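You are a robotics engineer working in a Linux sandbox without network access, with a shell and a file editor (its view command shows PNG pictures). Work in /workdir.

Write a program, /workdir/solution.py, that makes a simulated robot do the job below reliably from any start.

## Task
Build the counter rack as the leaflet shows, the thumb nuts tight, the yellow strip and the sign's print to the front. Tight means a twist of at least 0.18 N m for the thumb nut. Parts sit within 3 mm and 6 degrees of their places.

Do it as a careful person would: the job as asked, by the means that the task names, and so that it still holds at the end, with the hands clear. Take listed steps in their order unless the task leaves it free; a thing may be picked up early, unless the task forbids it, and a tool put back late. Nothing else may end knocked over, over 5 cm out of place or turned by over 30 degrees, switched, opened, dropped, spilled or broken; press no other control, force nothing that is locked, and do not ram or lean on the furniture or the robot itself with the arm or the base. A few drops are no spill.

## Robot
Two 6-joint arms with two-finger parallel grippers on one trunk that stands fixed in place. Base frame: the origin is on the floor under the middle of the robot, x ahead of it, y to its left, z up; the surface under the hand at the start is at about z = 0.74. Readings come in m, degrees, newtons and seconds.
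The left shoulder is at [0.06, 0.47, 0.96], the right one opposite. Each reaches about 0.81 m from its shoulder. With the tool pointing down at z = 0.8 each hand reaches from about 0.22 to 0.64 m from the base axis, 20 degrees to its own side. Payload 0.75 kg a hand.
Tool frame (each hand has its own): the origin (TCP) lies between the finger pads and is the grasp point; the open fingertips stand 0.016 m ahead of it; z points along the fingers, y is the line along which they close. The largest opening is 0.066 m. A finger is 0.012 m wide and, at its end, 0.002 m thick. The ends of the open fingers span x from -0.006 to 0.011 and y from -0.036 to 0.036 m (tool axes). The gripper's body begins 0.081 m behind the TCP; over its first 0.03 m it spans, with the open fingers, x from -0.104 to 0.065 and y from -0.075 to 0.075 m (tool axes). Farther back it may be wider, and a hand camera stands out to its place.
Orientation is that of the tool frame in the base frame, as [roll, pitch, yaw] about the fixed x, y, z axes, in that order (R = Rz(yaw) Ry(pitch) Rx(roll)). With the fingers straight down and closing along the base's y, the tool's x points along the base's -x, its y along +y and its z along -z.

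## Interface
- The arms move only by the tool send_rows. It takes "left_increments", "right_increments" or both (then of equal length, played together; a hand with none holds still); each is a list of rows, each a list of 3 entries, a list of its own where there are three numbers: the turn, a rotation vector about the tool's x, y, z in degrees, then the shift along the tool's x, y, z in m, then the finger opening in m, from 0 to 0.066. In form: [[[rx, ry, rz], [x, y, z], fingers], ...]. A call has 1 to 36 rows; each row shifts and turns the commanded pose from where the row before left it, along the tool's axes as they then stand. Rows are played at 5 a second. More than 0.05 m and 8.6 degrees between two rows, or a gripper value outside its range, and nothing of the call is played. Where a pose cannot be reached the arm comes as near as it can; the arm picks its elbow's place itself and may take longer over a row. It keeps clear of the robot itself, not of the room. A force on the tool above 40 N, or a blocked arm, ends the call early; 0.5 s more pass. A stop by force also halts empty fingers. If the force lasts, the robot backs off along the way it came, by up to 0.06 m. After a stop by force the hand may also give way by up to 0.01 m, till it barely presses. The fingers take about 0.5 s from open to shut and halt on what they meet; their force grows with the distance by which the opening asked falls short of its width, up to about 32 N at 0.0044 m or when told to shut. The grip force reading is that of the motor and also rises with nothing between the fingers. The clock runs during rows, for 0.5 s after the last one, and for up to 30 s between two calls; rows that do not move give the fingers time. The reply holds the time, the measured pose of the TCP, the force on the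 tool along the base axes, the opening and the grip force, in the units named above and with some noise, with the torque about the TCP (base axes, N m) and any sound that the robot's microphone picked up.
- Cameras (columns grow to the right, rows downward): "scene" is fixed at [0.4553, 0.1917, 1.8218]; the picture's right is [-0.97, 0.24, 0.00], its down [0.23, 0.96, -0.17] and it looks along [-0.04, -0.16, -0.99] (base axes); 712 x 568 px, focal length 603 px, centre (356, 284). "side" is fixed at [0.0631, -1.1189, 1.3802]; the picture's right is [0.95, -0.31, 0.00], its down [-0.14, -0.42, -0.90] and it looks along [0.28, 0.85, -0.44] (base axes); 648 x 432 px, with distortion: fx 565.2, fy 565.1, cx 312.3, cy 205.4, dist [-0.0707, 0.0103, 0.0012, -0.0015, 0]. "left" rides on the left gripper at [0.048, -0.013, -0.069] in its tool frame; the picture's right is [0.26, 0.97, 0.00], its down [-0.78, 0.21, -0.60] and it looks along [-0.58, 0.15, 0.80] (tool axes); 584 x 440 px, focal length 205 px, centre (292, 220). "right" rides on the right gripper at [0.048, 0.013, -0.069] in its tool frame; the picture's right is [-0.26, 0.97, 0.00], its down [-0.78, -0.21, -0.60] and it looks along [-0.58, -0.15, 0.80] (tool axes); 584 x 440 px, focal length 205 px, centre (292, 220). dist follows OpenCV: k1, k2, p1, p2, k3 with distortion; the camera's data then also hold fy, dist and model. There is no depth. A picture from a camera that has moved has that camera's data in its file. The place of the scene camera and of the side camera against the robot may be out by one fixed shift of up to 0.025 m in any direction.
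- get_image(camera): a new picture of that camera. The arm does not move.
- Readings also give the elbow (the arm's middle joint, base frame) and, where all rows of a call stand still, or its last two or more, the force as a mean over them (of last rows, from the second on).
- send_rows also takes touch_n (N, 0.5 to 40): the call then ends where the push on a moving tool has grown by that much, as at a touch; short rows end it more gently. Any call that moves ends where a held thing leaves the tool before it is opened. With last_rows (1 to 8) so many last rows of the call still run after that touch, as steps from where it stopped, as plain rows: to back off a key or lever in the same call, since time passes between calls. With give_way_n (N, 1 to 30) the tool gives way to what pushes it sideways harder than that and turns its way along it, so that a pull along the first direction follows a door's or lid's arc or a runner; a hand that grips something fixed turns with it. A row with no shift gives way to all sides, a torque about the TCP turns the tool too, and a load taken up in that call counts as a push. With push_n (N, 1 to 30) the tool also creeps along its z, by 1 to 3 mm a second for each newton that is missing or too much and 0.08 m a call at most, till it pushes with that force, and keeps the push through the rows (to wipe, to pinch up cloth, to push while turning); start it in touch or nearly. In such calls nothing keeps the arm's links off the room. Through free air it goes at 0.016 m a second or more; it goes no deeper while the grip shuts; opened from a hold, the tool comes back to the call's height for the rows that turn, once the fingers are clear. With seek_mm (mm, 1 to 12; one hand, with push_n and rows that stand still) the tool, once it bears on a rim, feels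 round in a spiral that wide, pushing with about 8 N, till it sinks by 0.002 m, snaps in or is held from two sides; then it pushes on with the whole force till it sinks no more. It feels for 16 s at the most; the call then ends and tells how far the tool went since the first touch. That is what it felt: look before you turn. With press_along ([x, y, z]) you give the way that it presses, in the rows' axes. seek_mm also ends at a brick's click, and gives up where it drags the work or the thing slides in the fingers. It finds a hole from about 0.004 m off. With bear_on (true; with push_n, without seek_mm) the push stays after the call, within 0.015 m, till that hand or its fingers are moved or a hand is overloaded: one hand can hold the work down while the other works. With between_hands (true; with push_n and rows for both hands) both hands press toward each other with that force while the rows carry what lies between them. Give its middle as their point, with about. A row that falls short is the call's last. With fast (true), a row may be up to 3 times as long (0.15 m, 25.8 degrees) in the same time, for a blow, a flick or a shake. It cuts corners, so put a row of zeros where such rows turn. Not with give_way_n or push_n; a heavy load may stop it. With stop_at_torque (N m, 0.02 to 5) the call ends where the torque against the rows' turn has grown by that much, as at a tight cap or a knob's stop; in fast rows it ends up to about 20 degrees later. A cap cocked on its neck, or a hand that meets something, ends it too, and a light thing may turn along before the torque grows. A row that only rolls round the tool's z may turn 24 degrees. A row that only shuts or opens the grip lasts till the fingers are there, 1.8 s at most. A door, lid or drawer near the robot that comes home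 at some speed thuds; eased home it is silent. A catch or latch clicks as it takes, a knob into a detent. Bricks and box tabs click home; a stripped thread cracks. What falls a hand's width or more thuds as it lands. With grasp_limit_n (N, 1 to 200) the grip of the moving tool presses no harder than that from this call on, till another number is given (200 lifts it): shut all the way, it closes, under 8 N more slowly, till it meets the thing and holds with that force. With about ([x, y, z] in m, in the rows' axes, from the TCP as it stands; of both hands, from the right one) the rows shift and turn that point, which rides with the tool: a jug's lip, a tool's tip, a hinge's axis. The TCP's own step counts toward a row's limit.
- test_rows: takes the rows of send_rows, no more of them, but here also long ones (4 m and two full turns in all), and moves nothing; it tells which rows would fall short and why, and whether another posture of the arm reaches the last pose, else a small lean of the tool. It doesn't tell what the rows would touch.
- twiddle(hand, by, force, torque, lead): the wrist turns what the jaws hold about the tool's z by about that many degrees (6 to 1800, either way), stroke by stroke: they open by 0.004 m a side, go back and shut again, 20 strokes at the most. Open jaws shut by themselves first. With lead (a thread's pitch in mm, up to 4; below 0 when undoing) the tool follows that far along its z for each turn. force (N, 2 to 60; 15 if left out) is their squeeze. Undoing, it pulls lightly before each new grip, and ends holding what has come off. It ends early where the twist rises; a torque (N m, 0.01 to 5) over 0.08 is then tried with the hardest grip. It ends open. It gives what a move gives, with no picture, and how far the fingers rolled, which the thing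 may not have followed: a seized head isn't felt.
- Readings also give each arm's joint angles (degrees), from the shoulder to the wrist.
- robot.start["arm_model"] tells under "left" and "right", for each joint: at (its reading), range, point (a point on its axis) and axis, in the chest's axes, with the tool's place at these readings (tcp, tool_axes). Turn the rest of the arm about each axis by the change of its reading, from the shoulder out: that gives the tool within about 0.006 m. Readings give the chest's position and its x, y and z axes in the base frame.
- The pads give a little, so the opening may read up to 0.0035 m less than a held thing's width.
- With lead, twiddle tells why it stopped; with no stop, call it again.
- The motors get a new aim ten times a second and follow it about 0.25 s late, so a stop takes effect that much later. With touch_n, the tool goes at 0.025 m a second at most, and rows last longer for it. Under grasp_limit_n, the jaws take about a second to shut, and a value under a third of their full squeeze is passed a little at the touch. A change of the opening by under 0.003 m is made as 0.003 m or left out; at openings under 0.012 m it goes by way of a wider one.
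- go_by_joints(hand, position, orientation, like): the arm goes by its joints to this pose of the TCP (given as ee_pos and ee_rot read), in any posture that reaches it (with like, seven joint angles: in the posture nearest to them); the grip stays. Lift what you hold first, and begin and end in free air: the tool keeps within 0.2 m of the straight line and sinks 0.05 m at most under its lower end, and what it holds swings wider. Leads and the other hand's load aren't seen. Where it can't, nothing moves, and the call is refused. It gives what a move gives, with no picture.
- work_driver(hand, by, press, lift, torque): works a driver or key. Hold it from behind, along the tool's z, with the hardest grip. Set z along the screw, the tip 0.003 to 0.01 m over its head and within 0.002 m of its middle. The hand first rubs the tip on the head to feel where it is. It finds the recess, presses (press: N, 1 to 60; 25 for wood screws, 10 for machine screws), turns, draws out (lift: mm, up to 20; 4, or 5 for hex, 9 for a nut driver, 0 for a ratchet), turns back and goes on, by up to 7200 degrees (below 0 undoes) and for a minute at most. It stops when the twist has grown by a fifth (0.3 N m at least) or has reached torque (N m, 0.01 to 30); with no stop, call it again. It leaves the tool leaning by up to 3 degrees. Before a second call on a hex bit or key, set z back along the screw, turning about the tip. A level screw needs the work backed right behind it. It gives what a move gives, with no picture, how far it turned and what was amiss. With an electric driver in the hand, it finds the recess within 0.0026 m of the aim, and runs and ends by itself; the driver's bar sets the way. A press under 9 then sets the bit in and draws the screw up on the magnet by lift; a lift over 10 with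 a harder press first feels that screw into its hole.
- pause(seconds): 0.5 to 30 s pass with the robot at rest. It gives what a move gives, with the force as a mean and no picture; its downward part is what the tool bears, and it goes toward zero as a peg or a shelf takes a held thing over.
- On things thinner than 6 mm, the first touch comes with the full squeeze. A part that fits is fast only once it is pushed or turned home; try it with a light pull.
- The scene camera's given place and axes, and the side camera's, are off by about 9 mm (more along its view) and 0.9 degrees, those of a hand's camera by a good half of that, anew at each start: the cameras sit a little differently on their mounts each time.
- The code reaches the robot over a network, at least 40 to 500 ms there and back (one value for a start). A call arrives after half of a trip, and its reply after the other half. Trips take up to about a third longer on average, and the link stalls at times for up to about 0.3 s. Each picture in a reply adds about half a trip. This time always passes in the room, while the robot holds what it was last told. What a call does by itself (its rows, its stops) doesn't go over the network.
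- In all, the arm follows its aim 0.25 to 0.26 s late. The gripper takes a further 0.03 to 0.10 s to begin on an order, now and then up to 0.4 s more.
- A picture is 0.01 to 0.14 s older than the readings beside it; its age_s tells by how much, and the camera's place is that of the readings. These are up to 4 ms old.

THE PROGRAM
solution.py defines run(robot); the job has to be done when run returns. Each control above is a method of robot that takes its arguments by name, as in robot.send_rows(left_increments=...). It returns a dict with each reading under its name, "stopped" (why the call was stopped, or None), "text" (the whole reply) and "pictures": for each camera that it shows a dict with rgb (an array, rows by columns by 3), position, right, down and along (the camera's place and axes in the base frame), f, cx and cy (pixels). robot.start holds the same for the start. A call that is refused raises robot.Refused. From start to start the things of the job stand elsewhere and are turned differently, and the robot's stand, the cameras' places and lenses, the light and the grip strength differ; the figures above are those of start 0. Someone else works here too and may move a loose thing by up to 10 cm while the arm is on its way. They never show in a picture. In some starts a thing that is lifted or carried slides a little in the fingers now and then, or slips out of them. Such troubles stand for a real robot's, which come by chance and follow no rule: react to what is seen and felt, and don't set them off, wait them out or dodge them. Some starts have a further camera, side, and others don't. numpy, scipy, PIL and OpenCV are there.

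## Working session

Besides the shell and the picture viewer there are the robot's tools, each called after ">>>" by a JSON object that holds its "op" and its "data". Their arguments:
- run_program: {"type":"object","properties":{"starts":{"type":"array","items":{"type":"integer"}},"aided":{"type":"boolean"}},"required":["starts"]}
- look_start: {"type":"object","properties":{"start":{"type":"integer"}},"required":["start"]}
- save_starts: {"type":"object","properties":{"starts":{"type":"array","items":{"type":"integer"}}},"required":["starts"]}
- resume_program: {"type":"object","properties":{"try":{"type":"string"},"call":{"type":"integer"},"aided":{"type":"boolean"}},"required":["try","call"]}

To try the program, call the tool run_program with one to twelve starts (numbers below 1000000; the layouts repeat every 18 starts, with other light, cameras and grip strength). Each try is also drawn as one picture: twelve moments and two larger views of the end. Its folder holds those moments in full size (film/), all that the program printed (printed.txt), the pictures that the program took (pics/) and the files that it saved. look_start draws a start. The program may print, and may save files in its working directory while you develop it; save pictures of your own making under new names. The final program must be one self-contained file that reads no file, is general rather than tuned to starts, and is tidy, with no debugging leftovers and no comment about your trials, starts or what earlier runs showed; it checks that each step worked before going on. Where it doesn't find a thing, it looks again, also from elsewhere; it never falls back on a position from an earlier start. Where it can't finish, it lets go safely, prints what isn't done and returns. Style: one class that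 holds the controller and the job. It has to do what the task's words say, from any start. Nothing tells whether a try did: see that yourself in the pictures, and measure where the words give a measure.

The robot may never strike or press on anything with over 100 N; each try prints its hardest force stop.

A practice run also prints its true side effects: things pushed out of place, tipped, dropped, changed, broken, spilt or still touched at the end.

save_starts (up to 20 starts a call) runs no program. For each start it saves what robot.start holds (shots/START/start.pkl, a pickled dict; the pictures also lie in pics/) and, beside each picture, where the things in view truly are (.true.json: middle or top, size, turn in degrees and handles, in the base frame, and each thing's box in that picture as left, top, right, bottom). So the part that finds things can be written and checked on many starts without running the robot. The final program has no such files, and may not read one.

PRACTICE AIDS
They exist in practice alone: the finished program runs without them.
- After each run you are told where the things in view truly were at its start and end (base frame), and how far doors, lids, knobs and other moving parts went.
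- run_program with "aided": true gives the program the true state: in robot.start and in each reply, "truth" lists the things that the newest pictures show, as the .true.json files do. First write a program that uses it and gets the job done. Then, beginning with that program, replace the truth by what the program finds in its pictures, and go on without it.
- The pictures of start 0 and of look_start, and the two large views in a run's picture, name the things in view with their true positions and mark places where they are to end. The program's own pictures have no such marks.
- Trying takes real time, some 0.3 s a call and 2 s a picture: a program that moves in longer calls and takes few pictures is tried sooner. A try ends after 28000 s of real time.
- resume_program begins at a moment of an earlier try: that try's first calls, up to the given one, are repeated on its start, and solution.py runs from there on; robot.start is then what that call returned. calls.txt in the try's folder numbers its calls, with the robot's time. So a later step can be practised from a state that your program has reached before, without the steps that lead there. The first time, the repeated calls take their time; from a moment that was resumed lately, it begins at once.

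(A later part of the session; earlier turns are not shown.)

```bash
cd /workdir/src; cat p3b_survey.py p4_styles.py
```

```text
# A plan is a picture redrawn from above, with a cell for each spot of the table.
CELL = 0.004
PLAN_CORNER, PLAN_SHAPE = np.array([0.1, -0.7]), (210, 375)


def make_plan(view, height):
    """The view's colours against those of the table, and which cells are seen and lie on the table."""
    spots = np.c_[PLAN_CORNER + CELL * grid(*map(np.arange, PLAN_SHAPE)), np.full(np.prod(PLAN_SHAPE), height)]
    pixels = project(view, spots)
    seen = in_sight(view, pixels).reshape(PLAN_SHAPE)
    tone = sample(view.tone, pixels.reshape(*PLAN_SHAPE, 2))
    warm = seen & (tone @ BLUE < np.quantile((tone @ BLUE)[seen], 0.3))
    tone -= np.median(tone[warm], 0)
    wood = seen & (np.abs(tone @ BLUE) < 0.14) & (tone @ RED < 0.12)
    top = cv2.convexHull(np.argwhere(max(patches(wood, 5), key=np.sum))[:, ::-1].astype(np.int32))
    table = cv2.fillConvexPoly(np.zeros(PLAN_SHAPE, np.uint8), top, 1) > 0
    return SimpleNamespace(tone=tone, seen=seen, wood=wood, table=table, spots=spots.reshape(*PLAN_SHAPE, 3))


def patches(mask, least):
    """The connected regions of a mask that are at least this many cells wide."""
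    count, labels = cv2.connectedComponents(cv2.morphologyEx(mask.astype(np.uint8), cv2.MORPH_OPEN,
                                                             np.ones((least, least), np.uint8)))
    return [labels == label for label in range(1, count)]


def best_rectangle(plan, contrast, step, half, taken):
    """The place of the rectangle whose sides best follow edges of this contrast, away from what is taken.

    The edges' flux through the sides is summed up as their divergence over the area.
    """
    image = cv2.GaussianBlur(plan.tone @ contrast, (0, 0), 1.2)
    room = distances(plan.spots.reshape(-1, 3), taken).reshape(PLAN_SHAPE)
    change = np.array(np.gradient(image)) * plan.seen * (room > 6 * MM)
    change /= np.hypot(np.hypot(*change), step / 6)
    flux = -np.gradient(change[0], axis=0) - np.gradient(change[1], axis=1)
    blocked = ~plan.table | (room < -2 * MM)
    image = (flux * CELL / (4 * sum(half)) - blocked * CELL ** 2 / np.prod(half)).astype(np.float32)
    offsets, best = CELL * (grid(np.arange(81), np.arange(81)) - 40), (-np.inf, None)
    for yaw in np.arange(-180, 0, 3) * DEG:
        beyond = (np.abs(offsets @ turn(2, yaw)[:2, :2]) - half).max(1).reshape(81, 81)
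        scores = cv2.filter2D(image, -1, np.clip(0.5 - beyond / CELL, 0, 1))
        if scores.max() > best[0]:
            best = scores.max(), shift(*plan.spots.reshape(-1, 3)[scores.argmax(), :2], TABLE) @ turn(2, yaw)
    return best[1]


def footprint(place, half):
    return moved(place, [box((0, 0, 0), (*half[:2], 0.3))])


def footprints(parts):
    """Tall boxes over the spots of the table that these parts take up."""
    boxes = []
    for part in parts:
        frame = level(part.place)
        points = apply(inverse(frame) @ part.place, part.points)
        low, high = points.min(0), points.max(0)
        boxes += footprint(frame @ pose((low + high) / 2), (high - low) / 2)
    return boxes


def red_spots(view):
    """The middles of the red patches in a view, the largest first, with their areas in pixels."""
    redness = view.tone @ RED
    red = (redness - np.median(redness) > 0.3) & view.free
    return sorted(((patch.sum(), np.argwhere(patch).mean(0)[::-1]) for patch in patches(red, 4)),
                  key=lambda spot: -spot[0])


def table_edge(plan):
    """How far ahead of the robot the table begins."""
    middle = plan.wood & plan.table & (np.abs(plan.spots[..., 1]) < 0.3)
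    return PLAN_CORNER[0] + CELL * np.quantile(middle.argmax(0)[middle.any(0)], 0.3)


def table_spots(plan):
    """Spots in a coarse grid that lie well within the table."""
    inner = cv2.erode(plan.table.astype(np.uint8), np.ones((29, 29), np.uint8), borderValue=0) > 0
    spots = plan.spots[::12, ::16][inner[::12, ::16]]
    return np.array([spot for spot in spots if reachable_spot(spot)])


def leaflet_place(plan):
    """The middle of the leaflet's foot, which is the near edge of the largest white patch."""
    white = plan.seen & (plan.tone @ BLUE > 0.15) & (plan.tone @ BRIGHT > 0) & plan.table
    spots = plan.spots[max(patches(cv2.dilate(white.astype(np.uint8), np.ones((3, 3), np.uint8)), 5), key=np.sum)]
    foot = spots[spots[:, 0] < spots[:, 0].min() + 0.03]
    return shift(foot[:, 0].min(), (foot[:, 1].min() + foot[:, 1].max()) / 2, TABLE) @ turn(2, -np.pi / 2)


def reachable_spot(spot):
    return min(norm((spot - shoulder)[:2]) for shoulder in SHOULDER.values()) < 0.75 and spot[0] > 0.15


# The base's state on the table is its x, y and heading.
FACING = -np.pi / 2
STUD_HANDS = ["left" if x < 0 else "right" for x, _ in SOCKETS]


def lying_at(state):
    return shift(state[0], state[1], TABLE) @ turn(2, state[2])


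def laid_out(states, points):
    """Points of the base's plate for each of several states."""
    spots = np.array(points)[:, :2] @ [1, 1j] * np.exp(1j * states[:, 2:]) + states[:, :2] @ [[1], [1j]]
    return np.stack([spots.real, spots.imag, np.full(spots.shape, TABLE + PLATE / 2)], -1)


def crowding(states, solids):
    """A cost for each state that rises as the base comes near one of the solids."""
    corners = grid((-HALF_LENGTH, HALF_LENGTH), (-HALF_DEPTH, HALF_DEPTH))
    rim = laid_out(states, np.vstack([corners, rectangle(np.zeros(3), HALF_LENGTH, HALF_DEPTH, ANY, 0.014)[:, :2]]))
    gaps = distances(rim.reshape(-1, 3), solids, 0.025).reshape(len(states), -1).min(1)
    return ((0.025 - gaps) / 0.012) ** 2 + np.maximum(0.008 - gaps, 0) / MM


def base_route(place, others, edge):
    """States that take the base to where it faces the robot and a hand can stand upright over each stud.

    It turns on the spot, where there is room for that. The route is empty if the base stands well already.
    """
    solids = footprints(others)
    start = np.array([*place[:2, 3], FACING + wrap(heading(place[:3, 0]) - FACING)])
    goals = np.vstack([start, grid(edge + np.arange(0.06, 0.2, 0.007), np.arange(-0.1, 0.22, 0.007),
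                                   FACING + np.arange(-12, 13, 4) * DEG)])
    studs = laid_out(goals, SOCKETS)
    stretch = norm((studs - [SHOULDER[hand] for hand in STUD_HANDS])[..., :2]).max(1)
    overhang = edge + 0.036 - studs[..., 0].min(1)
    costs = ((np.maximum(stretch - 0.55, 0) / 0.016) ** 2 + (np.maximum(overhang, 0) / 0.012) ** 2
             + ((goals[:, 2] - FACING) / (20 * DEG)) ** 2 + 5 * norm(goals[:, :2] - start[:2]))
    shortlist = np.r_[0, np.flatnonzero(costs < costs.min() + 30)]
    goals, costs = goals[shortlist], costs[shortlist] + crowding(goals[shortlist], solids)
    if costs[0] < costs.min() + 1:
        return []
    goal, routes = goals[costs.argmin()], []
    for spot in goal[:2] + grid(np.arange(-0.02, 0.05, 0.01), np.arange(-0.06, 0.061, 0.008)):
        corners = np.array([start, (*spot, start[2]), (*spot, goal[2]), goal])
        sizes = norm(np.diff(corners, axis=0) * [1, 1, 0.12])
        states = np.vstack([np.linspace(a, b, 2 + int(size / 0.012))[1:]
                            for a, b, size in zip(corners, corners[1:], sizes)])
        crowd = crowding(states, solids)
        routes.append((crowd.max() + crowd.mean() + 10 * sizes.sum() + 300 * max(0, edge + 0.07 - spot[0]), states))
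    return list(min(routes, key=lambda route: route[0])[1])


def nut_grip(lean):
    """The grip on a nut's head or, coming from its open end, on its neck; the lean is in degrees."""
    return gripping((0, 0, 0.024 if abs(lean) < 110 else 0.006), 0, lean * DEG)


def tipped(angles, height):
    """Turns about the x axis at a height."""
    return np.array([shift(z=height) @ turn(0, angle * DEG) @ shift(z=-height) for angle in angles])


# How each part is handled: its grips with their costs; the turns that leave it the same, and those that it
# may be taken in; the fingers' opening; the height from which it is viewed and to which it is lifted; its
# play in the fingers (mm, degrees); its feet, and how high they are above their seats when they enter.
AS_IT_IS = np.eye(4)[None]
ROUND = np.array([turn(2, angle * DEG) for angle in range(0, 360, 15)])
NUT_GRIP = gripping((PINCH[0], 0, 0.025))
SOCKET_GRIP, SOCKET_OPENING = 0.029, 0.044
STYLES = {
    "guard": SimpleNamespace(
        grips=[(0, gripping((0, 0, GUARD_BAR), yaw, lean * DEG, roll * DEG))
               for yaw in (0, np.pi) for lean in (0, -10, 10) for roll in (0, -6, 6, -12, 12)],
        spins=AS_IT_IS, takes=AS_IT_IS, width=2 * WIRE, opening=0.024, hover=0.07, lift=0.04, play=((2, 0.5, 1), (2, 1, 1)),
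        feet=np.array([(x, 0, 0) for x, _ in PEGS]), entry=PEG_TOP - SEAT),
    "post": SimpleNamespace(
        grips=[(0, gripping((0, 0, 0.11 - max(0, lean - 30) * MM), 0, lean * DEG)) for lean in range(0, 70, 5)],
        spins=ROUND, takes=ROUND, width=2 * POST_RADIUS, opening=0.038, hover=0.06, lift=0.03, play=((1, 0.4, 1), (1, 1.5, 0.5)),
        feet=np.zeros((1, 3)), entry=SOCKET_TOP - SEAT),
    "pan": SimpleNamespace(
        grips=[(0, gripping((0, PAN_WALL / 2 - HALF_DEPTH, 0.0115), yaw, lean * DEG))
               for yaw in (0, np.pi) for lean in (0, -10, 10)],
        spins=AS_IT_IS, takes=tipped((0, -5, 5, -10), 0), width=PAN_WALL, opening=0.024, hover=0.08, lift=0.05,
        play=((2, 1, 2), (5, 2, 1.5)), feet=np.array([(x, y, 0) for x, y in SOCKETS]),
        entry=POST_TOP - POST_SHOULDER),
    "nut": SimpleNamespace(
        grips=[(0.2 * (lean < 0), nut_grip(lean)) for lean in range(-175, 181, 5)],
        spins=ROUND, takes=ROUND, width=2 * NUT_RADIUS, opening=0.042, hover=0.05, lift=0.014, play=((1.5, 0.5, 1), (1.5, 2, 0.5)),
        feet=np.zeros((1, 3)), entry=0.004),
    "sign": SimpleNamespace(
        grips=[(10 * abs(x), gripping((x, 0, 0.066), yaw, lean * DEG))
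               for x in (0, -0.03, 0.03) for yaw in (0, np.pi) for lean in (0, -12, 12, -24, 24, -34, 34)],
        spins=AS_IT_IS, takes=tipped((0, -4, 4, -8, 8, -11, 11), 0.01), width=SIGN_THICKNESS, opening=0.034, hover=0.06, lift=0.035,
        play=((2, 0.5, 1.5), (2, 2, 1)), feet=np.array([(-SIGN_HALF, 0, 0), (SIGN_HALF, 0, 0)]),
        entry=SLOT_TOP - PAN_FLOOR),
}
STYLES["pan"].takes = shift(y=-HALF_DEPTH) @ STYLES["pan"].takes @ shift(y=HALF_DEPTH)


def tilt_of(place):
    return angle_between(place[:3, 2], UP)


def flat_side_up(place):
    """The same round part, spun so that its y axis is level."""
    return place @ turn(2, heading(place[2, :2])) if tilt_of(place) > 10 * DEG else place


def resting_poses(spot, radius, height):
    """The ways in which a round part may rest at a spot: upright, on its head, or on its side."""
    lying = [pose(spot + radius * UP) @ turn(2, yaw * DEG) @ turn(1, -np.pi / 2) @ shift(z=-height / 2)
             for yaw in range(0, 360, 30)]
    return [pose(spot), pose(spot + height * UP) @ turn(0, np.pi)] + lying
```

```bash
cd /workdir/src; cat p5_control.py
```

```text
class RackBuilder:
    """Controls both arms, measures with the cameras and does the job."""

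    def __init__(self, robot):
        self.robot = robot
        self.reading = robot.start
        self.arms = {}
        for hand in HANDS:
            self.arms[hand] = SimpleNamespace(grip=OPEN, offset=np.zeros(6), rated_mount=None, mount=None,
                                              held=None, hold=None)
            self.lose_aim(hand)
        self.scene_fix = self.table_edge = self.table_spots = self.watcher = self.watched = None
        self.reserved = []
        self.base, self.pan, self.leaflet, post_board, sign_board = self.parts = [
            make_part(kind, np.eye(4)) for kind in ("base", "pan", "leaflet", "post board", "sign board")]
        self.guard = make_part("guard", shift(0, STAND_Y, BOARD), sign_board)
        self.sign = make_part("sign", shift(0, HOLDER_Y, BOARD), sign_board)
        self.parts += [self.guard, self.sign] + [make_part("post", shift(x, y, BOARD), post_board) for x, y in CUPS]

    # ---------------------------------------------------------------- readings

    def read_pose(self, hand):
        rotation = Rotation.from_euler("xyz", self.reading[hand + "_ee_rot"], degrees=True)
        return pose(self.reading[hand + "_ee_pos"], rotation.as_matrix())

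    def read_joints(self, hand):
        return backward(hand, self.read_pose(hand))

    def joints(self, hand):
        return self.read_joints(hand) + self.arms[hand].offset

    def tool(self, hand):
        return forward(hand, self.joints(hand))

    def opening(self, hand):
        return self.reading[hand + "_opening"]

    # ---------------------------------------------------------------- moving

    def rows_to(self, hand, aim, pieces):
        """Rows that take the commanded pose to these joint aims, rounded as the robot rounds them."""
        arm, rows = self.arms[hand], []
        for left in range(pieces, 0, -1):
            step = to_twist(inverse(arm.command) @ forward(hand, aim)) / left
            turning, shifting = np.round(step[3:] / DEG, 2), np.round(step[:3], 4)
            rows.append([turning.tolist(), shifting.tolist(), arm.grip])
            arm.command = arm.command @ from_twist(np.r_[shifting, turning * DEG])
        arm.aim = np.array(aim)
        return rows

    def rows_along(self, aims):
        """Rows that take one or both arms through lists of joint aims."""
        rows = {hand: [] for hand in aims}
        for targets in zip(*aims.values()):
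            steps = np.array([to_twist(inverse(self.arms[hand].command) @ forward(hand, aim))
                              for hand, aim in zip(aims, targets)])
            pieces = 1 + int(max(norm(steps[:, :3]).max() / 0.049, norm(steps[:, 3:]).max() / (8.4 * DEG)))
            for hand, aim in zip(aims, targets):
                rows[hand] += self.rows_to(hand, aim, pieces)
        return rows

    def rows_still(self, hand, count, opening=None):
        """Rows that leave the arm at rest and may open or shut the fingers."""
        arm = self.arms[hand]
        arm.grip = arm.grip if opening is None else opening
        return [[[0, 0, 0], [0, 0, 0], arm.grip]] * count

    def rows_roll(self, hand, angle, step):
        """Rows that only roll the tool, in steps of at most this size."""
        arm, count = self.arms[hand], 1 + int(abs(angle) / step)
        degrees = round(float(angle / count / DEG), 2)
        rolled = np.eye(6)[5] * count * degrees * DEG
        arm.command, arm.aim, arm.goal = arm.command @ turn(2, rolled[5]), arm.aim + rolled, arm.goal + rolled
        return [[[0, 0, degrees], [0, 0, 0], arm.grip]] * count

    def send(self, rows, **options):
        """Plays each hand's rows and tells whether they got to their end; a stop not asked for is a fault."""
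        for first in range(0, max(map(len, rows.values())), 36):
            chunk, played = {hand + "_increments": part[first:first + 36] for hand, part in rows.items()}, False
            try:
                self.reading = self.robot.send_rows(**chunk, **options)
                stop = self.reading["stopped"] or ""
                played = not stop and not any("out of reach" in key for key in self.reading)
            finally:
                for hand in () if played else rows:
                    self.lose_aim(hand)
            if "left the tool" in stop:
                for hand in rows:
                    if hand + " hand" in stop or len(rows) == 1:
                        self.lose_part(hand)
            if stop and not ("stop_at_torque" in options and "torque" in stop):
                raise RuntimeError(stop)
            if not played:
                return False
        return True

    def play(self, aims, rest=0):
        return self.send({hand: rows + self.rows_still(hand, rest) for hand, rows in self.rows_along(aims).items()})

    def lose_aim(self, hand):
        """After a call that left the commanded pose unknown, takes it to be where the arm rests."""
        arm = self.arms[hand]
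        arm.goal, arm.way, arm.bias, arm.aim_known = self.joints(hand), np.zeros(6), np.zeros(6), False
        arm.aim = self.aim_for(hand, arm.goal)
        arm.command = forward(hand, arm.aim)

    def regain_aim(self, hand):
        """Lets the robot's own planner take up the aim, which makes the commanded pose known again."""
        arm = self.arms[hand]
        angles = Rotation.from_matrix(arm.command[:3, :3]).as_euler("xyz", degrees=True)
        self.reading = self.robot.go_by_joints(hand=hand, position=arm.command[:3, 3].tolist(),
                                               orientation=angles.tolist())
        arm.aim_known = not self.reading["stopped"]

    def aim_for(self, hand, q):
        arm = self.arms[hand]
        return q - arm.offset + lag(q, arm.way) + arm.bias

    def aims_along(self, paths, speed):
        """Aims for paths of true joint angles, easing in and out and leading each joint by its friction."""
        effort = 1e-9
        for hand, path in paths.items():
            tools = [forward(hand, q) for q in path]
            steps = np.array([to_twist(inverse(a) @ b) for a, b in zip(tools, tools[1:])])
            effort = np.maximum(effort, np.maximum(norm(steps[:, :3]) / (0.2 * speed), norm(steps[:, 3:]) / (8 * DEG)))
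        done = np.r_[0, np.cumsum(effort)]
        count = int(done[-1]) + 3
        pace = np.minimum(1, np.minimum(np.arange(1, count + 1) / 2, np.arange(count, 0, -1) / 3))
        aims = {hand: [] for hand in paths}
        for hand, path in paths.items():
            arm = self.arms[hand]
            for mark in np.cumsum(pace) / pace.sum() * done[-1]:
                q = np.array([np.interp(mark, done, column) for column in np.transpose(path)])
                arm.way = np.clip(arm.way + (q - arm.goal) / (0.06 * DEG), -1, 1)
                arm.goal = q
                aims[hand].append(self.aim_for(hand, q))
        return aims

    def follow(self, paths, speed=0.2, rest=1):
        return self.play(self.aims_along(paths, speed), rest)

    def planned(self, hand):
        """The pose that the tool was last sent to."""
        return forward(hand, self.arms[hand].goal)

    def straight(self, hand, goal):
        start = self.planned(hand)
        count = 2 + int(norm(to_twist(inverse(start) @ goal) * [1, 1, 1, 0.15, 0.15, 0.15]) / 0.01)
        return [backward(hand, blend(start, goal, share)) for share in np.linspace(0, 1, count)]

    def move(self, hand, goal, speed=0.08, rest=1):
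        return self.follow({hand: self.straight(hand, goal)}, speed, rest)

    def rise(self, hand, height, speed=0.08):
        self.move(hand, self.raised(hand, self.planned(hand), self.planned(hand)[2, 3] + height), speed)

    def settle(self, hand, goal, point=PINCH, across=0.7 * MM, angle=0.8 * DEG):
        """Brings a point of the tool frame to where the goal has it.

        The joints stick, so small nudges don't work. The arm backs off upwards and comes again with
        every joint turning, which repeats well, and takes the last miss into account.
        """
        arm, q = self.arms[hand], backward(hand, goal)
        weights = 1 / np.array([across, across, 2 * MM, angle, angle, angle])
        rates = jacobian(hand, q, apply(goal, point)) * weights[:, None]
        run = q - backward(hand, self.raised(hand, goal, goal[2, 3] + 0.008))
        limit = (3 if arm.held else 1.2) * DEG

        def miss(target):
            tool = self.tool(hand)
            return np.r_[apply(target, point) - apply(tool, point), to_twist(target @ inverse(tool))[3:]] * weights

        for attempt in range(6):
            error = miss(goal)
            if max(norm(error[:2]), abs(error[2]), norm(error[3:])) < 1 + 0.15 * attempt:
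                if norm(q - arm.goal) > 1e-6:
                    arm.bias, arm.goal = arm.bias + arm.goal - q, q
                return True
            way = np.where(np.abs(run) > 0.1 * DEG, np.sign(run), np.where(arm.way < 0, -1, 1))
            step = np.linalg.solve(rates.T @ rates + np.eye(6) / DEG ** 2, rates.T @ miss(self.planned(hand)))
            arm.bias = np.clip(arm.bias + (0.9 if attempt < 2 else 0.6) * step * (arm.way == way), -limit, limit)
            start = q - way * np.maximum(np.abs(run), 0.45 * DEG)
            aims = [aim for leg in ([arm.goal, start], [start, q]) for aim in self.aims_along({hand: leg}, 0.03)[hand]]
            if not self.play({hand: aims}, rest=2):
                break
        return False

    def pressing_aim(self, hand, force):
        """The aim that leads the joints by as much as makes the tool press with this force."""
        arm = self.arms[hand]
        lead = jacobian(hand, arm.goal, self.planned(hand)[:3, 3])[:3].T @ force / STIFFNESS
        return arm.goal - arm.offset + lag(arm.goal, np.clip(lead / (0.3 * DEG), -1, 1)) + arm.bias + lead

    def relax(self, hand):
        """Takes the aim back to where the arm stands, so that it presses no more."""
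        arm = self.arms[hand]
        arm.goal, arm.way = self.joints(hand), np.zeros(6)
        self.play({hand: np.linspace(arm.aim, self.aim_for(hand, arm.goal), 4)[1:]})

    def set_grip(self, hand, opening):
        self.send({hand: self.rows_still(hand, 2, opening)})

    # ---------------------------------------------------------------- keeping clear

    def others(self, hand, ignore):
        """The solids of all parts but these and of the hands but this one."""
        for holder, arm in self.arms.items():
            if arm.held:
                arm.held.place = self.tool(holder) @ arm.hold
        hands = without(HANDS, [hand, *ignore])
        return (solids_of(without(self.parts, ignore)) + self.reserved
                + [solid for other in hands for solid in arm_solids(other, self.tool(other))])

    def clearances(self, hand, tools, opening, ignore=(), loaded=True):
        """How far the hand, with what it holds, is from everything else at each of these poses."""
        arm, points = self.arms[hand], hand_points(opening)
        if arm.held and loaded:
            points = np.vstack([points, apply(arm.hold, arm.held.points)])
        swept = np.vstack([part for tool in tools for part in (apply(tool, points), forearm_points(hand, tool))])
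        gaps = distances(swept, SURROUNDINGS + self.others(hand, [arm.held, *ignore]), 0.05).reshape(len(tools), -1)
        return (gaps - np.r_[0.04 * np.clip(-points[:, 2], 0, 0.1), np.zeros(len(FOREARM_POINTS))]).min(1)

    def raised(self, hand, tool, height):
        """The pose lifted to a height and drawn towards the shoulder as far as the reach demands."""
        lifted = shift(z=max(0, height - tool[2, 3])) @ tool
        wrist = to_wrist(hand, lifted)
        reach = max(REACH - 0.01, norm(to_wrist(hand, tool)))
        excess = norm(wrist[:2]) - np.sqrt(max(reach ** 2 - wrist[2] ** 2, 0.01))
        return shift(*(-max(excess, 0) * unit(wrist[:2]))) @ lifted

    def route(self, hand, start, goal, height):
        up, down = ([backward(hand, self.raised(hand, tool, z))
                     for z in np.linspace(tool[2, 3], height, 1 + max(0, int((height - tool[2, 3]) / 0.01)))]
                    for tool in (start, goal))
        count = 2 + int(np.abs(up[-1] - down[-1]).max() / (3 * DEG))
        return up + list(np.linspace(up[-1], down[-1], count)) + down[::-1]

    def best_route(self, hand, goal, opening):
        """The lowest route that keeps clear of everything known, and by how much it falls short of that."""
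        start, routes = self.planned(hand), []
        for height in np.r_[0, np.arange(min(start[2, 3], goal[2, 3]) + 0.02, 1.12, 0.02)]:
            path = self.route(hand, start, goal, height)
            tools = np.array([forward(hand, q) for q in path])
            gaps = self.clearances(hand, tools, opening)
            # Near its ends a route may pass closer to things, as far as the ends themselves do.
            needed = np.min([max(gaps[end], 0) - 3 * MM + 0.4 * norm(tools[:, :2, 3] - tools[end, :2, 3])
                             + 0.04 * norm(tools[:, :3, 0] - tools[end, :3, 0]) for end in (0, -1)], 0)
            needed[:4] = np.minimum(needed[:4], gaps[0] - 3 * MM)
            routes.append(((np.minimum(needed, 0.025) - gaps).max(), path))
            if routes[-1][0] <= 0:
                break
        return min(routes, key=lambda route: route[0])

    def travel(self, hand, goal, grip=None, rest=2, other_stays=False):
        """Goes to a pose through free air; the other hand makes way if need be, unless it has to stay."""
        arm, opening = self.arms[hand], max(self.opening(hand), grip or 0)
        lack, path = self.best_route(hand, goal, opening)
        if lack > 0 and not other_stays and self.park(OTHER[hand], other_stays=True):
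            lack, path = self.best_route(hand, goal, opening)
        if lack > 0.012:
            raise RuntimeError("the %s hand has no clear way" % hand)
        if not arm.aim_known:
            self.regain_aim(hand)
        if not arm.held:
            arm.bias = np.zeros(6)
        arm.grip = arm.grip if grip is None else grip
        if not self.follow({hand: path}, rest=rest):
            raise RuntimeError("the %s arm fell short on its way" % hand)

    def park(self, hand, other_stays=False):
        """Takes a hand out to its side; tells whether it had to move."""
        aside = pointing(hand, (0.3, 0.68 * SIDE[hand], 1.05), np.pi)
        away = norm(aside[:3, 3] - self.tool(hand)[:3, 3]) > 0.04
        if away:
            self.travel(hand, aside, rest=0, other_stays=other_stays)
        return away

    def make_room(self, hand, spot):
        """Parks the other hand if it is near a spot where this one is to work."""
        if norm((self.tool(OTHER[hand])[:3, 3] - spot)[:2]) < 0.36:
            self.park(OTHER[hand])

    # ---------------------------------------------------------------- seeing

    def picture(self, camera):
        return self.robot.get_image(camera=camera)["pictures"][camera]

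    def look(self, hand):
        """A view from a hand's camera, with the camera and the tool at their true poses."""
        arm, picture = self.arms[hand], self.picture(hand)
        if arm.rated_mount is None:
            arm.mount = arm.rated_mount = inverse(self.read_pose(hand)) @ camera_pose(picture)
        joints = backward(hand, camera_pose(picture) @ inverse(arm.rated_mount))
        tool = forward(hand, joints + arm.offset)
        view = make_view(picture, tool @ arm.mount)
        view.hand, view.joints, view.tool, view.opening, view.doubt = hand, joints, tool, self.opening(hand), 1.5
        mask_fingers(view, tool, view.opening)
        return view

    def vantage(self, hand, points, span, yaw=0, lean=0, ignore=(), aside=0):
        """A clear pose from which the hand's camera sees all the points above its fingers.

        It comes as near as it can to this distance, heading (from the shoulder's side) and lean, in degrees.
        """
        points = np.reshape(points, (-1, 3))
        centre, screens = points.mean(0), self.others(hand, ignore)
        inward = heading(SHOULDER[hand] - centre) + aside * DEG
        options = grid((0, 0.03, 0.06, 0.1), (0, 30, -30, 60, -60, 90, -90, 180), np.arange(0, 80, 8),
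                       (0, 20, -20, 40, -40, 65, -65))
        costs = np.abs(options - [0, 0, lean, 0]) @ [30, 1 / 40, 1 / 12, 1 / 45]
        for farther, spin, tilt, swing in options[np.argsort(costs, kind="stable")]:
            spot = LENS + (span + farther) * np.array([-0.16, 0, 1])
            tool = (pose(centre) @ turn(2, inward + swing * DEG) @ turn(1, tilt * DEG)
                    @ turn(2, (yaw + spin - swing) * DEG) @ turn(0, np.pi) @ pose(-spot))
            x, y, z = (apply(inverse(tool), points) - LENS).T
            if ((x < 0.14 * z) & (x > -0.5 * z) & (np.abs(y) < 0.6 * z)).all() and reachable(hand, tool, REACH - 0.012):
                eye = apply(tool, LENS)
                covered = hidden(points + 0.016 * unit(eye - points), eye, screens).any()
                if not covered and self.clearances(hand, [tool], OPEN, [h for h in ignore if h in HANDS]) > 0.025:
                    return tool
        raise RuntimeError("the %s hand can't get a view" % hand)

    def find_mount(self, hand, views):
        """Finds from the fingers' outline how the camera sits on the hand."""
        arm = self.arms[hand]
        for view in views:
            view.camera, view.free, view.slopes = arm.rated_mount, np.ones_like(view.free), {}
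        outline, basis = (lambda eye: finger_outline(views[0].opening)), spread(np.eye(4), arm.rated_mount, 5, 0.35)
        start = seek(views, outline, np.eye(4), basis, scales=(10, 7, 5, 3, 2, 1.5))
        found = fit(views, outline, np.eye(4), basis, start=start)
        if found.share < 0.6:
            raise RuntimeError("the %s fingers aren't seen" % hand)
        arm.mount = inverse(found.place) @ arm.rated_mount
        arm.fingers = (arm.mount, found.information / len(views))

    def solve_offsets(self, base, sightings):
        """Fits joint offsets, camera mounts and the base's place to views of the base; gives the misfits."""
        def root(information, floor):
            return np.linalg.inv(np.linalg.cholesky(np.linalg.inv(information + np.eye(6)) + floor @ floor.T))

        def unpack(x):
            for i, hand in enumerate(HANDS):
                arm = self.arms[hand]
                arm.offset = x[12 * i:12 * i + 6]
                if arm.rated_mount is not None:
                    arm.mount = arm.rated_mount @ from_twist(x[12 * i + 6:12 * i + 12])
            base.place = shift(*x[24:27]) @ first @ turn(2, x[27])

        def residuals(x):
            unpack(x)
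            terms = [weight @ to_twist(inverse(seen) @ inverse(forward(hand, q + self.arms[hand].offset)
                                                               @ self.arms[hand].mount) @ base.place)
                     for (hand, q, seen, _), weight in zip(sightings, weights)]
            terms += [weight @ to_twist(self.arms[hand].fingers[0] @ inverse(self.arms[hand].mount))
                      for hand, weight in finger_weights.items()]
            return np.r_[np.ravel(terms), x / scale]

        first = level(base.place, TABLE)
        scale = np.r_[np.tile(np.r_[[1.5 * DEG] * 6, [5 * MM] * 3, [0.35 * DEG] * 3], 2), 0.02, 0.02, 0.001, 0.1]
        weights = [root(information, spread(seen, np.eye(4), 0.5, 0.1)) for _, _, seen, information in sightings]
        finger_weights = {hand: root(self.arms[hand].fingers[1], spread(np.eye(4), np.eye(4), 0.3, 0.15))
                          for hand in {sighting[0] for sighting in sightings}}
        solution = least_squares(residuals, np.zeros(28), x_scale=scale, loss="soft_l1", f_scale=2)
        return norm(residuals(solution.x)[:6 * len(sightings)].reshape(-1, 6))

    def calibrate(self, base):
        """Views the base from several sides with each hand to learn where the hands truly are."""
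        sightings = []
        for hand in HANDS:
            for k, (roll, span, tilt) in enumerate(((0, 0.27, 0), (70, 0.22, 0), (140, 0.25, 16), (-90, 0.24, 8))):
                self.travel(hand, self.vantage(hand, base.place[:3, 3], span, SIDE[hand] * roll, tilt, [base]), OPEN)
                view = self.look(hand)
                if k == 0:
                    self.find_mount(hand, [view])
                    view.camera, view.slopes = view.tool @ self.arms[hand].mount, {}
                    mask_fingers(view, view.tool, view.opening)
                doubt = (10, 2.2) if k == 0 else (5, 1.2)
                basis = np.hstack([spread(base.place, view.camera, *doubt),
                                   spread(base.place, base.place, (doubt[0], doubt[0], 0), (0, 0, doubt[1]))])
                found = locate([view], base.outline, base.place, basis, self.others(hand, [base]))
                if found.share > 0.45 and found.count > 80:
                    sightings.append((hand, view.joints, inverse(view.camera) @ found.place, found.information))
                    self.solve_offsets(base, sightings)
                    self.arms[hand].goal = self.joints(hand)
            self.park(hand)
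            if sum(sighting[0] == hand for sighting in sightings) < 3:
                raise RuntimeError("the %s hand doesn't see the base" % hand)
```

```bash
cd /workdir/src; cat p6_survey.py p7_hands.py
```

```text
    # ---------------------------------------------------------------- finding things

    def of_kind(self, kind):
        return [part for part in self.parts if part.kind == kind]

    def with_load(self, part):
        return [part] + [other for other in self.parts if other.carrier is part]

    def shift_parts(self, parts, change):
        for part in parts:
            part.place = change @ part.place

    def find(self, parts, view, doubt, swivel, guess=None):
        """Fits resting parts as one to a view; they may be this far (mm, degrees) from where they are expected."""
        guess = parts[0].place if guess is None else guess
        basis = spread(guess, pose(guess[:3, 3]), (doubt, doubt, 1.5), (0.2, 0.2, swivel))
        if parts[0].kind in FLAT:
            basis = combined(basis, spread(guess, view.camera, view.doubt, 0.3))
        found = locate([view], joined(parts), guess, basis, self.others(view.hand, parts))
        found.seen = found.count >= 15 and found.share >= 0.45
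        if not found.seen:
            found.place, found.doubt = guess, basis
        found.change = found.place @ inverse(parts[0].place)
        return found

    def sight(self, parts, view, doubt, swivel):
        """Measures resting parts and takes along what they carry or are fitted to."""
        found, main = self.find(parts, view, doubt, swivel), parts[0]
        self.shift_parts(self.with_load(self.base if main is self.pan and main.fitted else main), found.change)
        return found

    def overhead(self):
        picture = self.picture("scene")
        fix, doubt = (np.eye(4), 12) if self.scene_fix is None else (self.scene_fix, 3)
        view = make_view(picture, fix @ camera_pose(picture))
        view.hand, view.doubt = None, doubt
        return view

    def overviews(self):
        """Views of the table: from the scene camera, and then, if more are wanted, from each hand."""
        for hand in HANDS:
            self.park(hand)
        yield self.overhead()
        for hand in HANDS[::-1]:
            for side in (0.3, 0.05):
                if self.arms[hand].held is None:
                    self.travel(hand, pointing(hand, (0.36, side * SIDE[hand], 1.06), 0, 20 * DEG)
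                                @ turn(2, -SIDE[hand] * np.pi / 4), OPEN)
                    yield self.look(hand)
            self.park(hand)

    def spot_flat(self, part, view, taken):
        """Looks for a flat thing with its load where it was, and else at the rectangles that are like it."""
        parts = self.with_load(part)
        best = self.find(parts, view, 6, 2) if part.place[2, 3] > TABLE / 2 else None
        top = self.pan if part is self.base and self.pan.fitted else part
        contrast, step, edge = FLAT[top.kind]
        plan, half = make_plan(view, TABLE + top.place[2, 3] - part.place[2, 3] + edge), part.solids[0].half[:2]
        for _ in range(3):
            if best is not None and best.share > 0.66:
                break
            place = best_rectangle(plan, contrast, step, half, taken)
            taken = taken + footprint(place, half)
            for guess in (place, place @ turn(2, np.pi)):
                found = self.find(parts, view, 5, 2, guess)
                if best is None or found.merit > best.merit:
                    best = found
        if best.share < 0.55:
            return False
        self.shift_parts(parts, level(best.place, TABLE) @ inverse(part.place))
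        part.examined = False
        return True

    def floor_at(self, view, pixel, above):
        """The spot on the table or on a flat thing that has something this far above it at a pixel."""
        spots = [on_plane(view, pixel, TABLE + above) - above * UP]
        for part in self.parts:
            if part.kind in FLAT:
                plate = part.solids[0].half
                spot = on_plane(view, pixel, part.place[2, 3] + 2 * plate[2] + above) - above * UP
                if (np.abs(apply(inverse(part.place), spot)) < plate)[:2].all():
                    spots.append(spot)
        return max(spots, key=lambda spot: spot[2])

    def spot_nuts(self, view):
        """Takes red patches of a nut's size that nothing known accounts for to be the missing nuts."""
        eye = view.camera[:3, 3]
        for area, pixel in red_spots(view):
            spot = self.floor_at(view, pixel, NECK_HEIGHT)
            middle = spot + NECK_HEIGHT * UP
            size = np.sqrt(area) * norm(middle - eye) / view.focal
            known = solids_of(self.of_kind("nut") + [self.sign, self.leaflet])
            if (len(self.of_kind("nut")) < 4 and 0.015 < size < 0.05 and reachable_spot(spot)
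                    and not hidden((middle + 0.02 * unit(middle - eye))[None], eye, known, 6 * MM)[0]):
                self.parts.append(make_part("nut", pose(spot)))

    def survey(self):
        """Finds the flat things with their loads, and the nuts that aren't known."""
        missing = [part for part in self.parts if part.kind in FLAT and not part.fitted
                   and all(arm.held is not part for arm in self.arms.values())]
        taken = []
        for view in self.overviews():
            if view.hand is None:
                plan = make_plan(view, TABLE)
                self.leaflet.place, self.table_edge = leaflet_place(plan), table_edge(plan)
                self.table_spots = table_spots(plan)
                taken = footprint(self.leaflet.place @ shift(y=0.15), (0.21, 0.15))
            for part in list(missing):
                if self.spot_flat(part, view, taken):
                    missing = without(missing, [part])
                    taken = taken + footprint(part.place, part.solids[0].half)
            self.spot_nuts(view)
            if not missing and len(self.of_kind("nut")) == 4:
                break
        if missing:
            raise RuntimeError("the %s isn't found" % missing[0].kind)

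    def get_bearings(self):
        """Surveys the table, calibrates the hands on the base, and the scene camera after them."""
        self.scene_fix = None
        self.survey()
        surveyed, rest = self.base.place, without(self.parts, [self.base])
        self.calibrate(self.base)
        found = self.find([self.base], self.overhead(), 3, 1, surveyed)
        if not found.seen:
            raise RuntimeError("the base has been moved")
        self.scene_fix = inverse(found.change)
        self.shift_parts(rest, self.base.place @ inverse(surveyed))
        self.parts = without(self.parts, self.of_kind("nut"))
        self.survey()

    def nearer_hand(self, part):
        return min(HANDS, key=lambda hand: norm(part.place[:3, 3] - SHOULDER[hand]))

    def close_look(self, part, span, lean, aside=0):
        """A view of a part from the hand that is nearer to it."""
        hand, middle = self.nearer_hand(part), apply(part.place, part.points.mean(0))
        self.make_room(hand, middle)
        self.travel(hand, self.vantage(hand, middle, span, 0, lean, self.with_load(part), aside), OPEN)
        return self.look(hand)

    def examine(self, part):
        """Takes a close look at a flat thing or the sign, to measure it and to tell its front from its rear."""
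        if part.examined:
            return
        parts, view = self.with_load(part), self.close_look(part, 0.22, 32)
        found = max((self.find(parts, view, 6, 2, part.place @ turn(2, yaw)) for yaw in (0, np.pi)),
                    key=lambda option: option.merit)
        if not found.seen:
            raise RuntimeError("the %s isn't where it was" % part.kind)
        self.shift_parts(parts, found.change)
        part.examined = True

    def examine_nut(self, nut):
        """Looks at a nut from above and from the side to learn how it lies."""
        if nut.examined:
            return
        views = [self.close_look(nut, 0.15, 8), self.close_look(nut, 0.15, 40, 50)]
        middle, options = apply(nut.place, (0, 0, NUT_HEIGHT / 2)), []
        spot = self.floor_at(views[0], project(views[0], middle), NUT_HEIGHT / 2)
        for guess in resting_poses(spot, NUT_RADIUS, NUT_HEIGHT):
            centre = pose(apply(guess, (0, 0, NUT_HEIGHT / 2)))
            turns = (8, 8, 12) if abs(guess[2, 2]) < 0.5 else (0.5, 0.5, 0)
            fits = [locate([view], nut.outline, guess, spread(guess, centre, (5, 5, 2.5), turns),
                           self.others(view.hand, [nut])) for view in views]
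            axes = [found.place[:3, 2] for found in fits]
            options.append((sum(found.share for found in fits) - angle_between(*axes) - 0.1 * (turns[0] > 1),
                            blend(fits[0].place, fits[1].place, 0.5)))
        score, place = max(options, key=lambda option: option[0])
        if score < 0.9:
            self.parts = without(self.parts, [nut])
            raise RuntimeError("a nut isn't where it was")
        nut.place, nut.examined = place, True

    # ---------------------------------------------------------------- handling

    def stance(self, hand, places, grip, opening, rise, ignore, limit=np.inf):
        """Of the places that a part may have, the best one for this grip, with its cost.

        The hand has to be clear of other things there and able to rise.
        """
        tools, best = places @ grip, (limit, None)
        leans = np.arccos(np.clip(-tools[:, 2, 2], -1, 1)) / (30 * DEG) + 4 * np.abs(tools[:, 2, 1])
        for index in np.argsort(leans, kind="stable"):
            if leans[index] >= min(best[0], 2.4):
                break
            q = backward(hand, tools[index])
            cost = leans[index] + 0.3 * (q[5] / np.pi) ** 2 + 0.3 * q[3] ** 2
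            lifted = [shift(z=z) @ tools[index] for z in (0, rise / 2, rise)]
            if cost < best[0] and all(reachable(hand, tool) for tool in lifted):
                lifted += [self.raised(hand, tools[index], tools[index][2, 3] + z) for z in (0.06, 0.12)]
                gaps = self.clearances(hand, lifted, opening, [OTHER[hand], *ignore], loaded=False)
                cost += 30 * np.maximum(0, 0.015 - gaps).sum()
                if gaps.min() > 2 * MM and cost < best[0]:
                    best = cost, places[index]
        return best if best[1] is not None else (np.inf, None)

    def choose_grip(self, hands, part, seats, rise, grips=None):
        """The hand and the grip that suit both the part's place and one of the seats, or None."""
        style, best = STYLES[part.kind], SimpleNamespace(cost=np.inf, hand=None)
        takes = (flat_side_up(part.place) if style.spins is ROUND else part.place) @ style.takes
        if not seats:
            return None
        puts = np.concatenate([seat @ style.spins for seat in seats])
        options = [(cost, np.arccos(np.clip(-(takes @ grip)[:, 2, 2].min(), -1, 1)) / (30 * DEG),
                    np.arccos(np.clip(-(puts @ grip)[:, 2, 2].min(), -1, 1)) / (30 * DEG), grip)
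                   for cost, grip in grips or style.grips]
        for cost, least_take, least_put, grip in sorted(options, key=lambda option: sum(option[:3])):
            for hand in hands:
                if cost + least_take + least_put >= best.cost or max(least_take, least_put) > 2.4:
                    break
                taking, take = self.stance(hand, takes, grip, style.opening, style.lift, [part],
                                           best.cost - cost - least_put)
                if take is not None:
                    putting, put = self.stance(hand, puts, grip, style.opening, rise, [part], best.cost - cost - taking)
                    if put is not None:
                        best = SimpleNamespace(cost=cost + taking + putting, hand=hand, grip=grip, seat=put,
                                               take=inverse(part.place) @ take)
        return best if best.hand else None

    def close_in(self, hand, tool, height):
        """Settles at a height above a pose and comes straight down to it."""
        self.move(hand, shift(z=height) @ tool)
        self.settle(hand, shift(z=height) @ tool, across=MM)
        self.move(hand, tool, 0.04)

    def reach_for(self, hand, part, grip):
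        """Brings the open fingers round a part, after a look at it from just above."""
        style, tool = STYLES[part.kind], part.place @ grip
        self.make_room(hand, tool[:3, 3])
        self.travel(hand, self.raised(hand, tool, tool[2, 3] + style.hover), style.opening)
        found = self.find([part], self.look(hand), 3.5, 0 if style.spins is ROUND and part.place[2, 2] > 0.9 else 2)
        if not found.seen:
            self.forget(part)
            raise RuntimeError("the %s isn't where it was" % part.kind)
        part.place = found.place
        self.close_in(hand, part.place @ grip, 0.012)

    def check_grip(self, hand, part):
        if not 0.45 < self.opening(hand) / STYLES[part.kind].width < 1 + 0.005 / STYLES[part.kind].width:
            self.arms[hand].held = None
            self.forget(part)
            raise RuntimeError("the fingers don't hold the %s" % part.kind)

    def pick(self, part, choice):
        """Takes a part with the chosen grip, lifts it and checks how it sits in the fingers."""
        hand, arm = choice.hand, self.arms[choice.hand]
        self.reach_for(hand, part, choice.take @ choice.grip)
        local = inverse(self.tool(hand)) @ part.place @ choice.take
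        self.set_grip(hand, 0)
        self.check_grip(hand, part)
        arm.held, arm.hold = part, shift(y=-apply(local, apply(choice.grip, PINCH))[1]) @ local
        part.carrier = None
        self.rise(hand, STYLES[part.kind].lift, 0.05)
        self.check_grip(hand, part)
        self.check_hold(hand, self.look(hand), 1.5)

    def forget(self, part):
        """Notes that a part, and what it stood on, have to be looked for."""
        part.examined = (part.carrier or part).examined = False
        if part.kind == "nut":
            self.parts = without(self.parts, [part])

    def lose_part(self, hand):
        part, self.arms[hand].held = self.arms[hand].held, None
        if part is not None:
            self.forget(part)

    def check_hold(self, hand, view, wide=1.0):
        """Measures with the hand's own camera how the held part sits in the fingers; gives the doubt left."""
        arm, fits = self.arms[hand], []
        guess = view.tool @ arm.hold
        basis = spread(guess, view.tool @ pose(PINCH), *STYLES[arm.held.kind].play)
        for scale in (wide, 4):
            fits.append(locate([view], arm.held.outline, guess, scale * basis, self.others(hand, [arm.held])))
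            if fits[-1].share > 0.55:
                break
        found = max(fits, key=lambda option: option.merit - option.strain)
        if found.count < 15 or found.share < 0.4:
            return 2 * basis
        arm.hold = inverse(view.tool) @ found.place
        return found.doubt

    def post_watcher(self, hand, rack, seat):
        """Brings the other hand to where its camera sees the held part go onto its seat, if there is such a place."""
        arm, watcher, self.watched = self.arms[hand], OTHER[hand], None
        entry, feet = STYLES[arm.held.kind].entry, STYLES[arm.held.kind].feet
        marks = np.vstack([apply(seat, feet + (entry + z) * UP) for z in (0.004, arm.held.points[:, 2].max() / 2)]
                          + [apply(rack[0].place, 0.02 * UP)])
        self.reserved = [solid for z in (0, entry + 0.04)
                         for solid in arm_solids(hand, shift(z=z) @ seat @ inverse(arm.hold))]
        try:
            goal = self.vantage(watcher, marks, 0.2, 0, 40, [arm.held, hand])
        except RuntimeError:
            return
        finally:
            self.reserved = []
        self.travel(watcher, goal, OPEN)
        found = self.find(rack, self.look(watcher), 6, 2)
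        if not found.seen:
            raise RuntimeError("the rack isn't where it was")
        self.watched = found.place

    def watch(self, rack, part, doubt):
        """Measures with the watching hand's camera where a part is against the rack; gives its twist, or None."""
        view = self.look(self.watcher)
        reference = self.find(rack, view, 1.5, 0.5, self.watched)
        if not reference.seen:
            raise RuntimeError("the rack isn't where it was")
        self.watched, screens = reference.place, moved(reference.change, self.others(view.hand, [part]))
        found = locate([view], part.outline, reference.change @ part.place, doubt, screens)
        if found.count >= 15 and found.share >= 0.4:
            return to_twist(inverse(reference.change @ part.place) @ found.place)
        return None

    def measure(self, hand, rack, doubt):
        """Updates how the held part sits in the fingers and where the rack is, from one or both cameras."""
        arm, view = self.arms[hand], self.look(hand)
        own = self.check_hold(hand, view)
        found, part = self.sight(rack, view, doubt, doubt / 4), arm.held
        part.place = self.tool(hand) @ arm.hold
        if self.watched is not None:
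            own = combined(own, spread(part.place, part.place, 0.4, 0.4))
            both = combined(own, adjoint(part.place, found.place) @ found.doubt, spread(part.place, part.place, 0.5, 0.1))
            twist = self.watch(rack, part, both)
            if twist is not None:
                seen_at = part.place @ from_twist(twist)
                arm.hold = arm.hold @ from_twist(own @ own.T @ np.linalg.solve(both @ both.T, twist))
                part.place = self.tool(hand) @ arm.hold
                self.shift_parts(self.with_load(self.base), part.place @ inverse(seen_at))
                return
        if not found.seen:
            raise RuntimeError("the %s can't be seen against the rack" % part.kind)

    def miss(self, part, seat):
        """How far a part's feet are beside and above their places, and how far it is tilted."""
        feet, local = STYLES[part.kind].feet, inverse(seat) @ part.place
        offsets = apply(local, feet) - feet
        return norm(offsets[:, :2]).max(), offsets[:, 2].max(), tilt_of(local)

    def insert(self, hand, rack, local):
        """Lowers the held part onto its seat, which is given in the frame of the rack's first part."""
        arm, part = self.arms[hand], self.arms[hand].held
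        style = STYLES[part.kind]

        def over(height):
            return shift(z=height) @ rack[0].place @ local @ inverse(arm.hold)

        high = self.raised(hand, over(style.entry + 0.01), over(style.entry + 0.03)[2, 3])
        self.travel(hand, high, other_stays=self.watched is not None)
        for _ in range(4):
            self.measure(hand, rack, 4)
            for _ in range(4):
                self.move(hand, over(style.entry + 0.005), 0.05)
                self.settle(hand, over(style.entry + 0.005), arm.hold[:3, 3], angle=0.5 * DEG)
                self.measure(hand, rack, 1.5)
                beside, _, tilt = self.miss(part, rack[0].place @ local)
                if beside < 1.1 * MM and tilt < tilt_of(local) + 1.5 * DEG:
                    break
            start = self.planned(hand)
            for depth in sorted({min(0.014, style.entry + 0.007), style.entry + 0.007}):
                self.move(hand, shift(z=-depth) @ start, 0.03, rest=2)
                if self.tool(hand)[2, 3] > start[2, 3] - depth + 0.005:
                    break
            self.measure(hand, rack, 1.5)
            _, above, tilt = self.miss(part, rack[0].place @ local)
            if above < 2.5 * MM and tilt < tilt_of(local) + 2.5 * DEG:
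                return
            self.move(hand, self.raised(hand, start, start[2, 3] + 0.015), 0.05)
        raise RuntimeError("the %s doesn't go into its place" % part.kind)

    def let_go(self, hand):
        arm = self.arms[hand]
        self.relax(hand)
        part, arm.held = arm.held, None
        part.place = self.tool(hand) @ arm.hold
        self.set_grip(hand, STYLES[part.kind].opening)
        self.rise(hand, 0.05)

    def set_down(self, hand, seat):
        """Puts the held part down on a flat spot."""
        arm, part = self.arms[hand], self.arms[hand].held
        tool = seat @ inverse(arm.hold)
        self.make_room(hand, seat[:3, 3])
        self.travel(hand, self.raised(hand, tool, tool[2, 3] + 0.03))
        self.check_hold(hand, self.look(hand))
        self.move(hand, shift(z=0.012) @ seat @ inverse(arm.hold))
        self.move(hand, shift(z=-0.005) @ seat @ inverse(arm.hold), 0.03, rest=2)
        self.let_go(hand)
        part.place, part.examined = seat, False

    def free_spots(self, part, room):
        """Spots on the table and in the fitted pan with this much room round them."""
        spots = self.table_spots[distances(self.table_spots, footprints(without(self.parts, [part])), 1) > room]
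        if self.pan.fitted and room < 0.05:
            inside = apply(self.pan.place, grid((-0.04, -0.02, 0, 0.02, 0.04), (-0.05, -0.02), [PAN_FLOOR]))
            nuts = solids_of(without(self.of_kind("nut"), [part]))
            spots = np.vstack([inside[distances(inside, nuts, 1) > 0.035], spots])
        return spots
```

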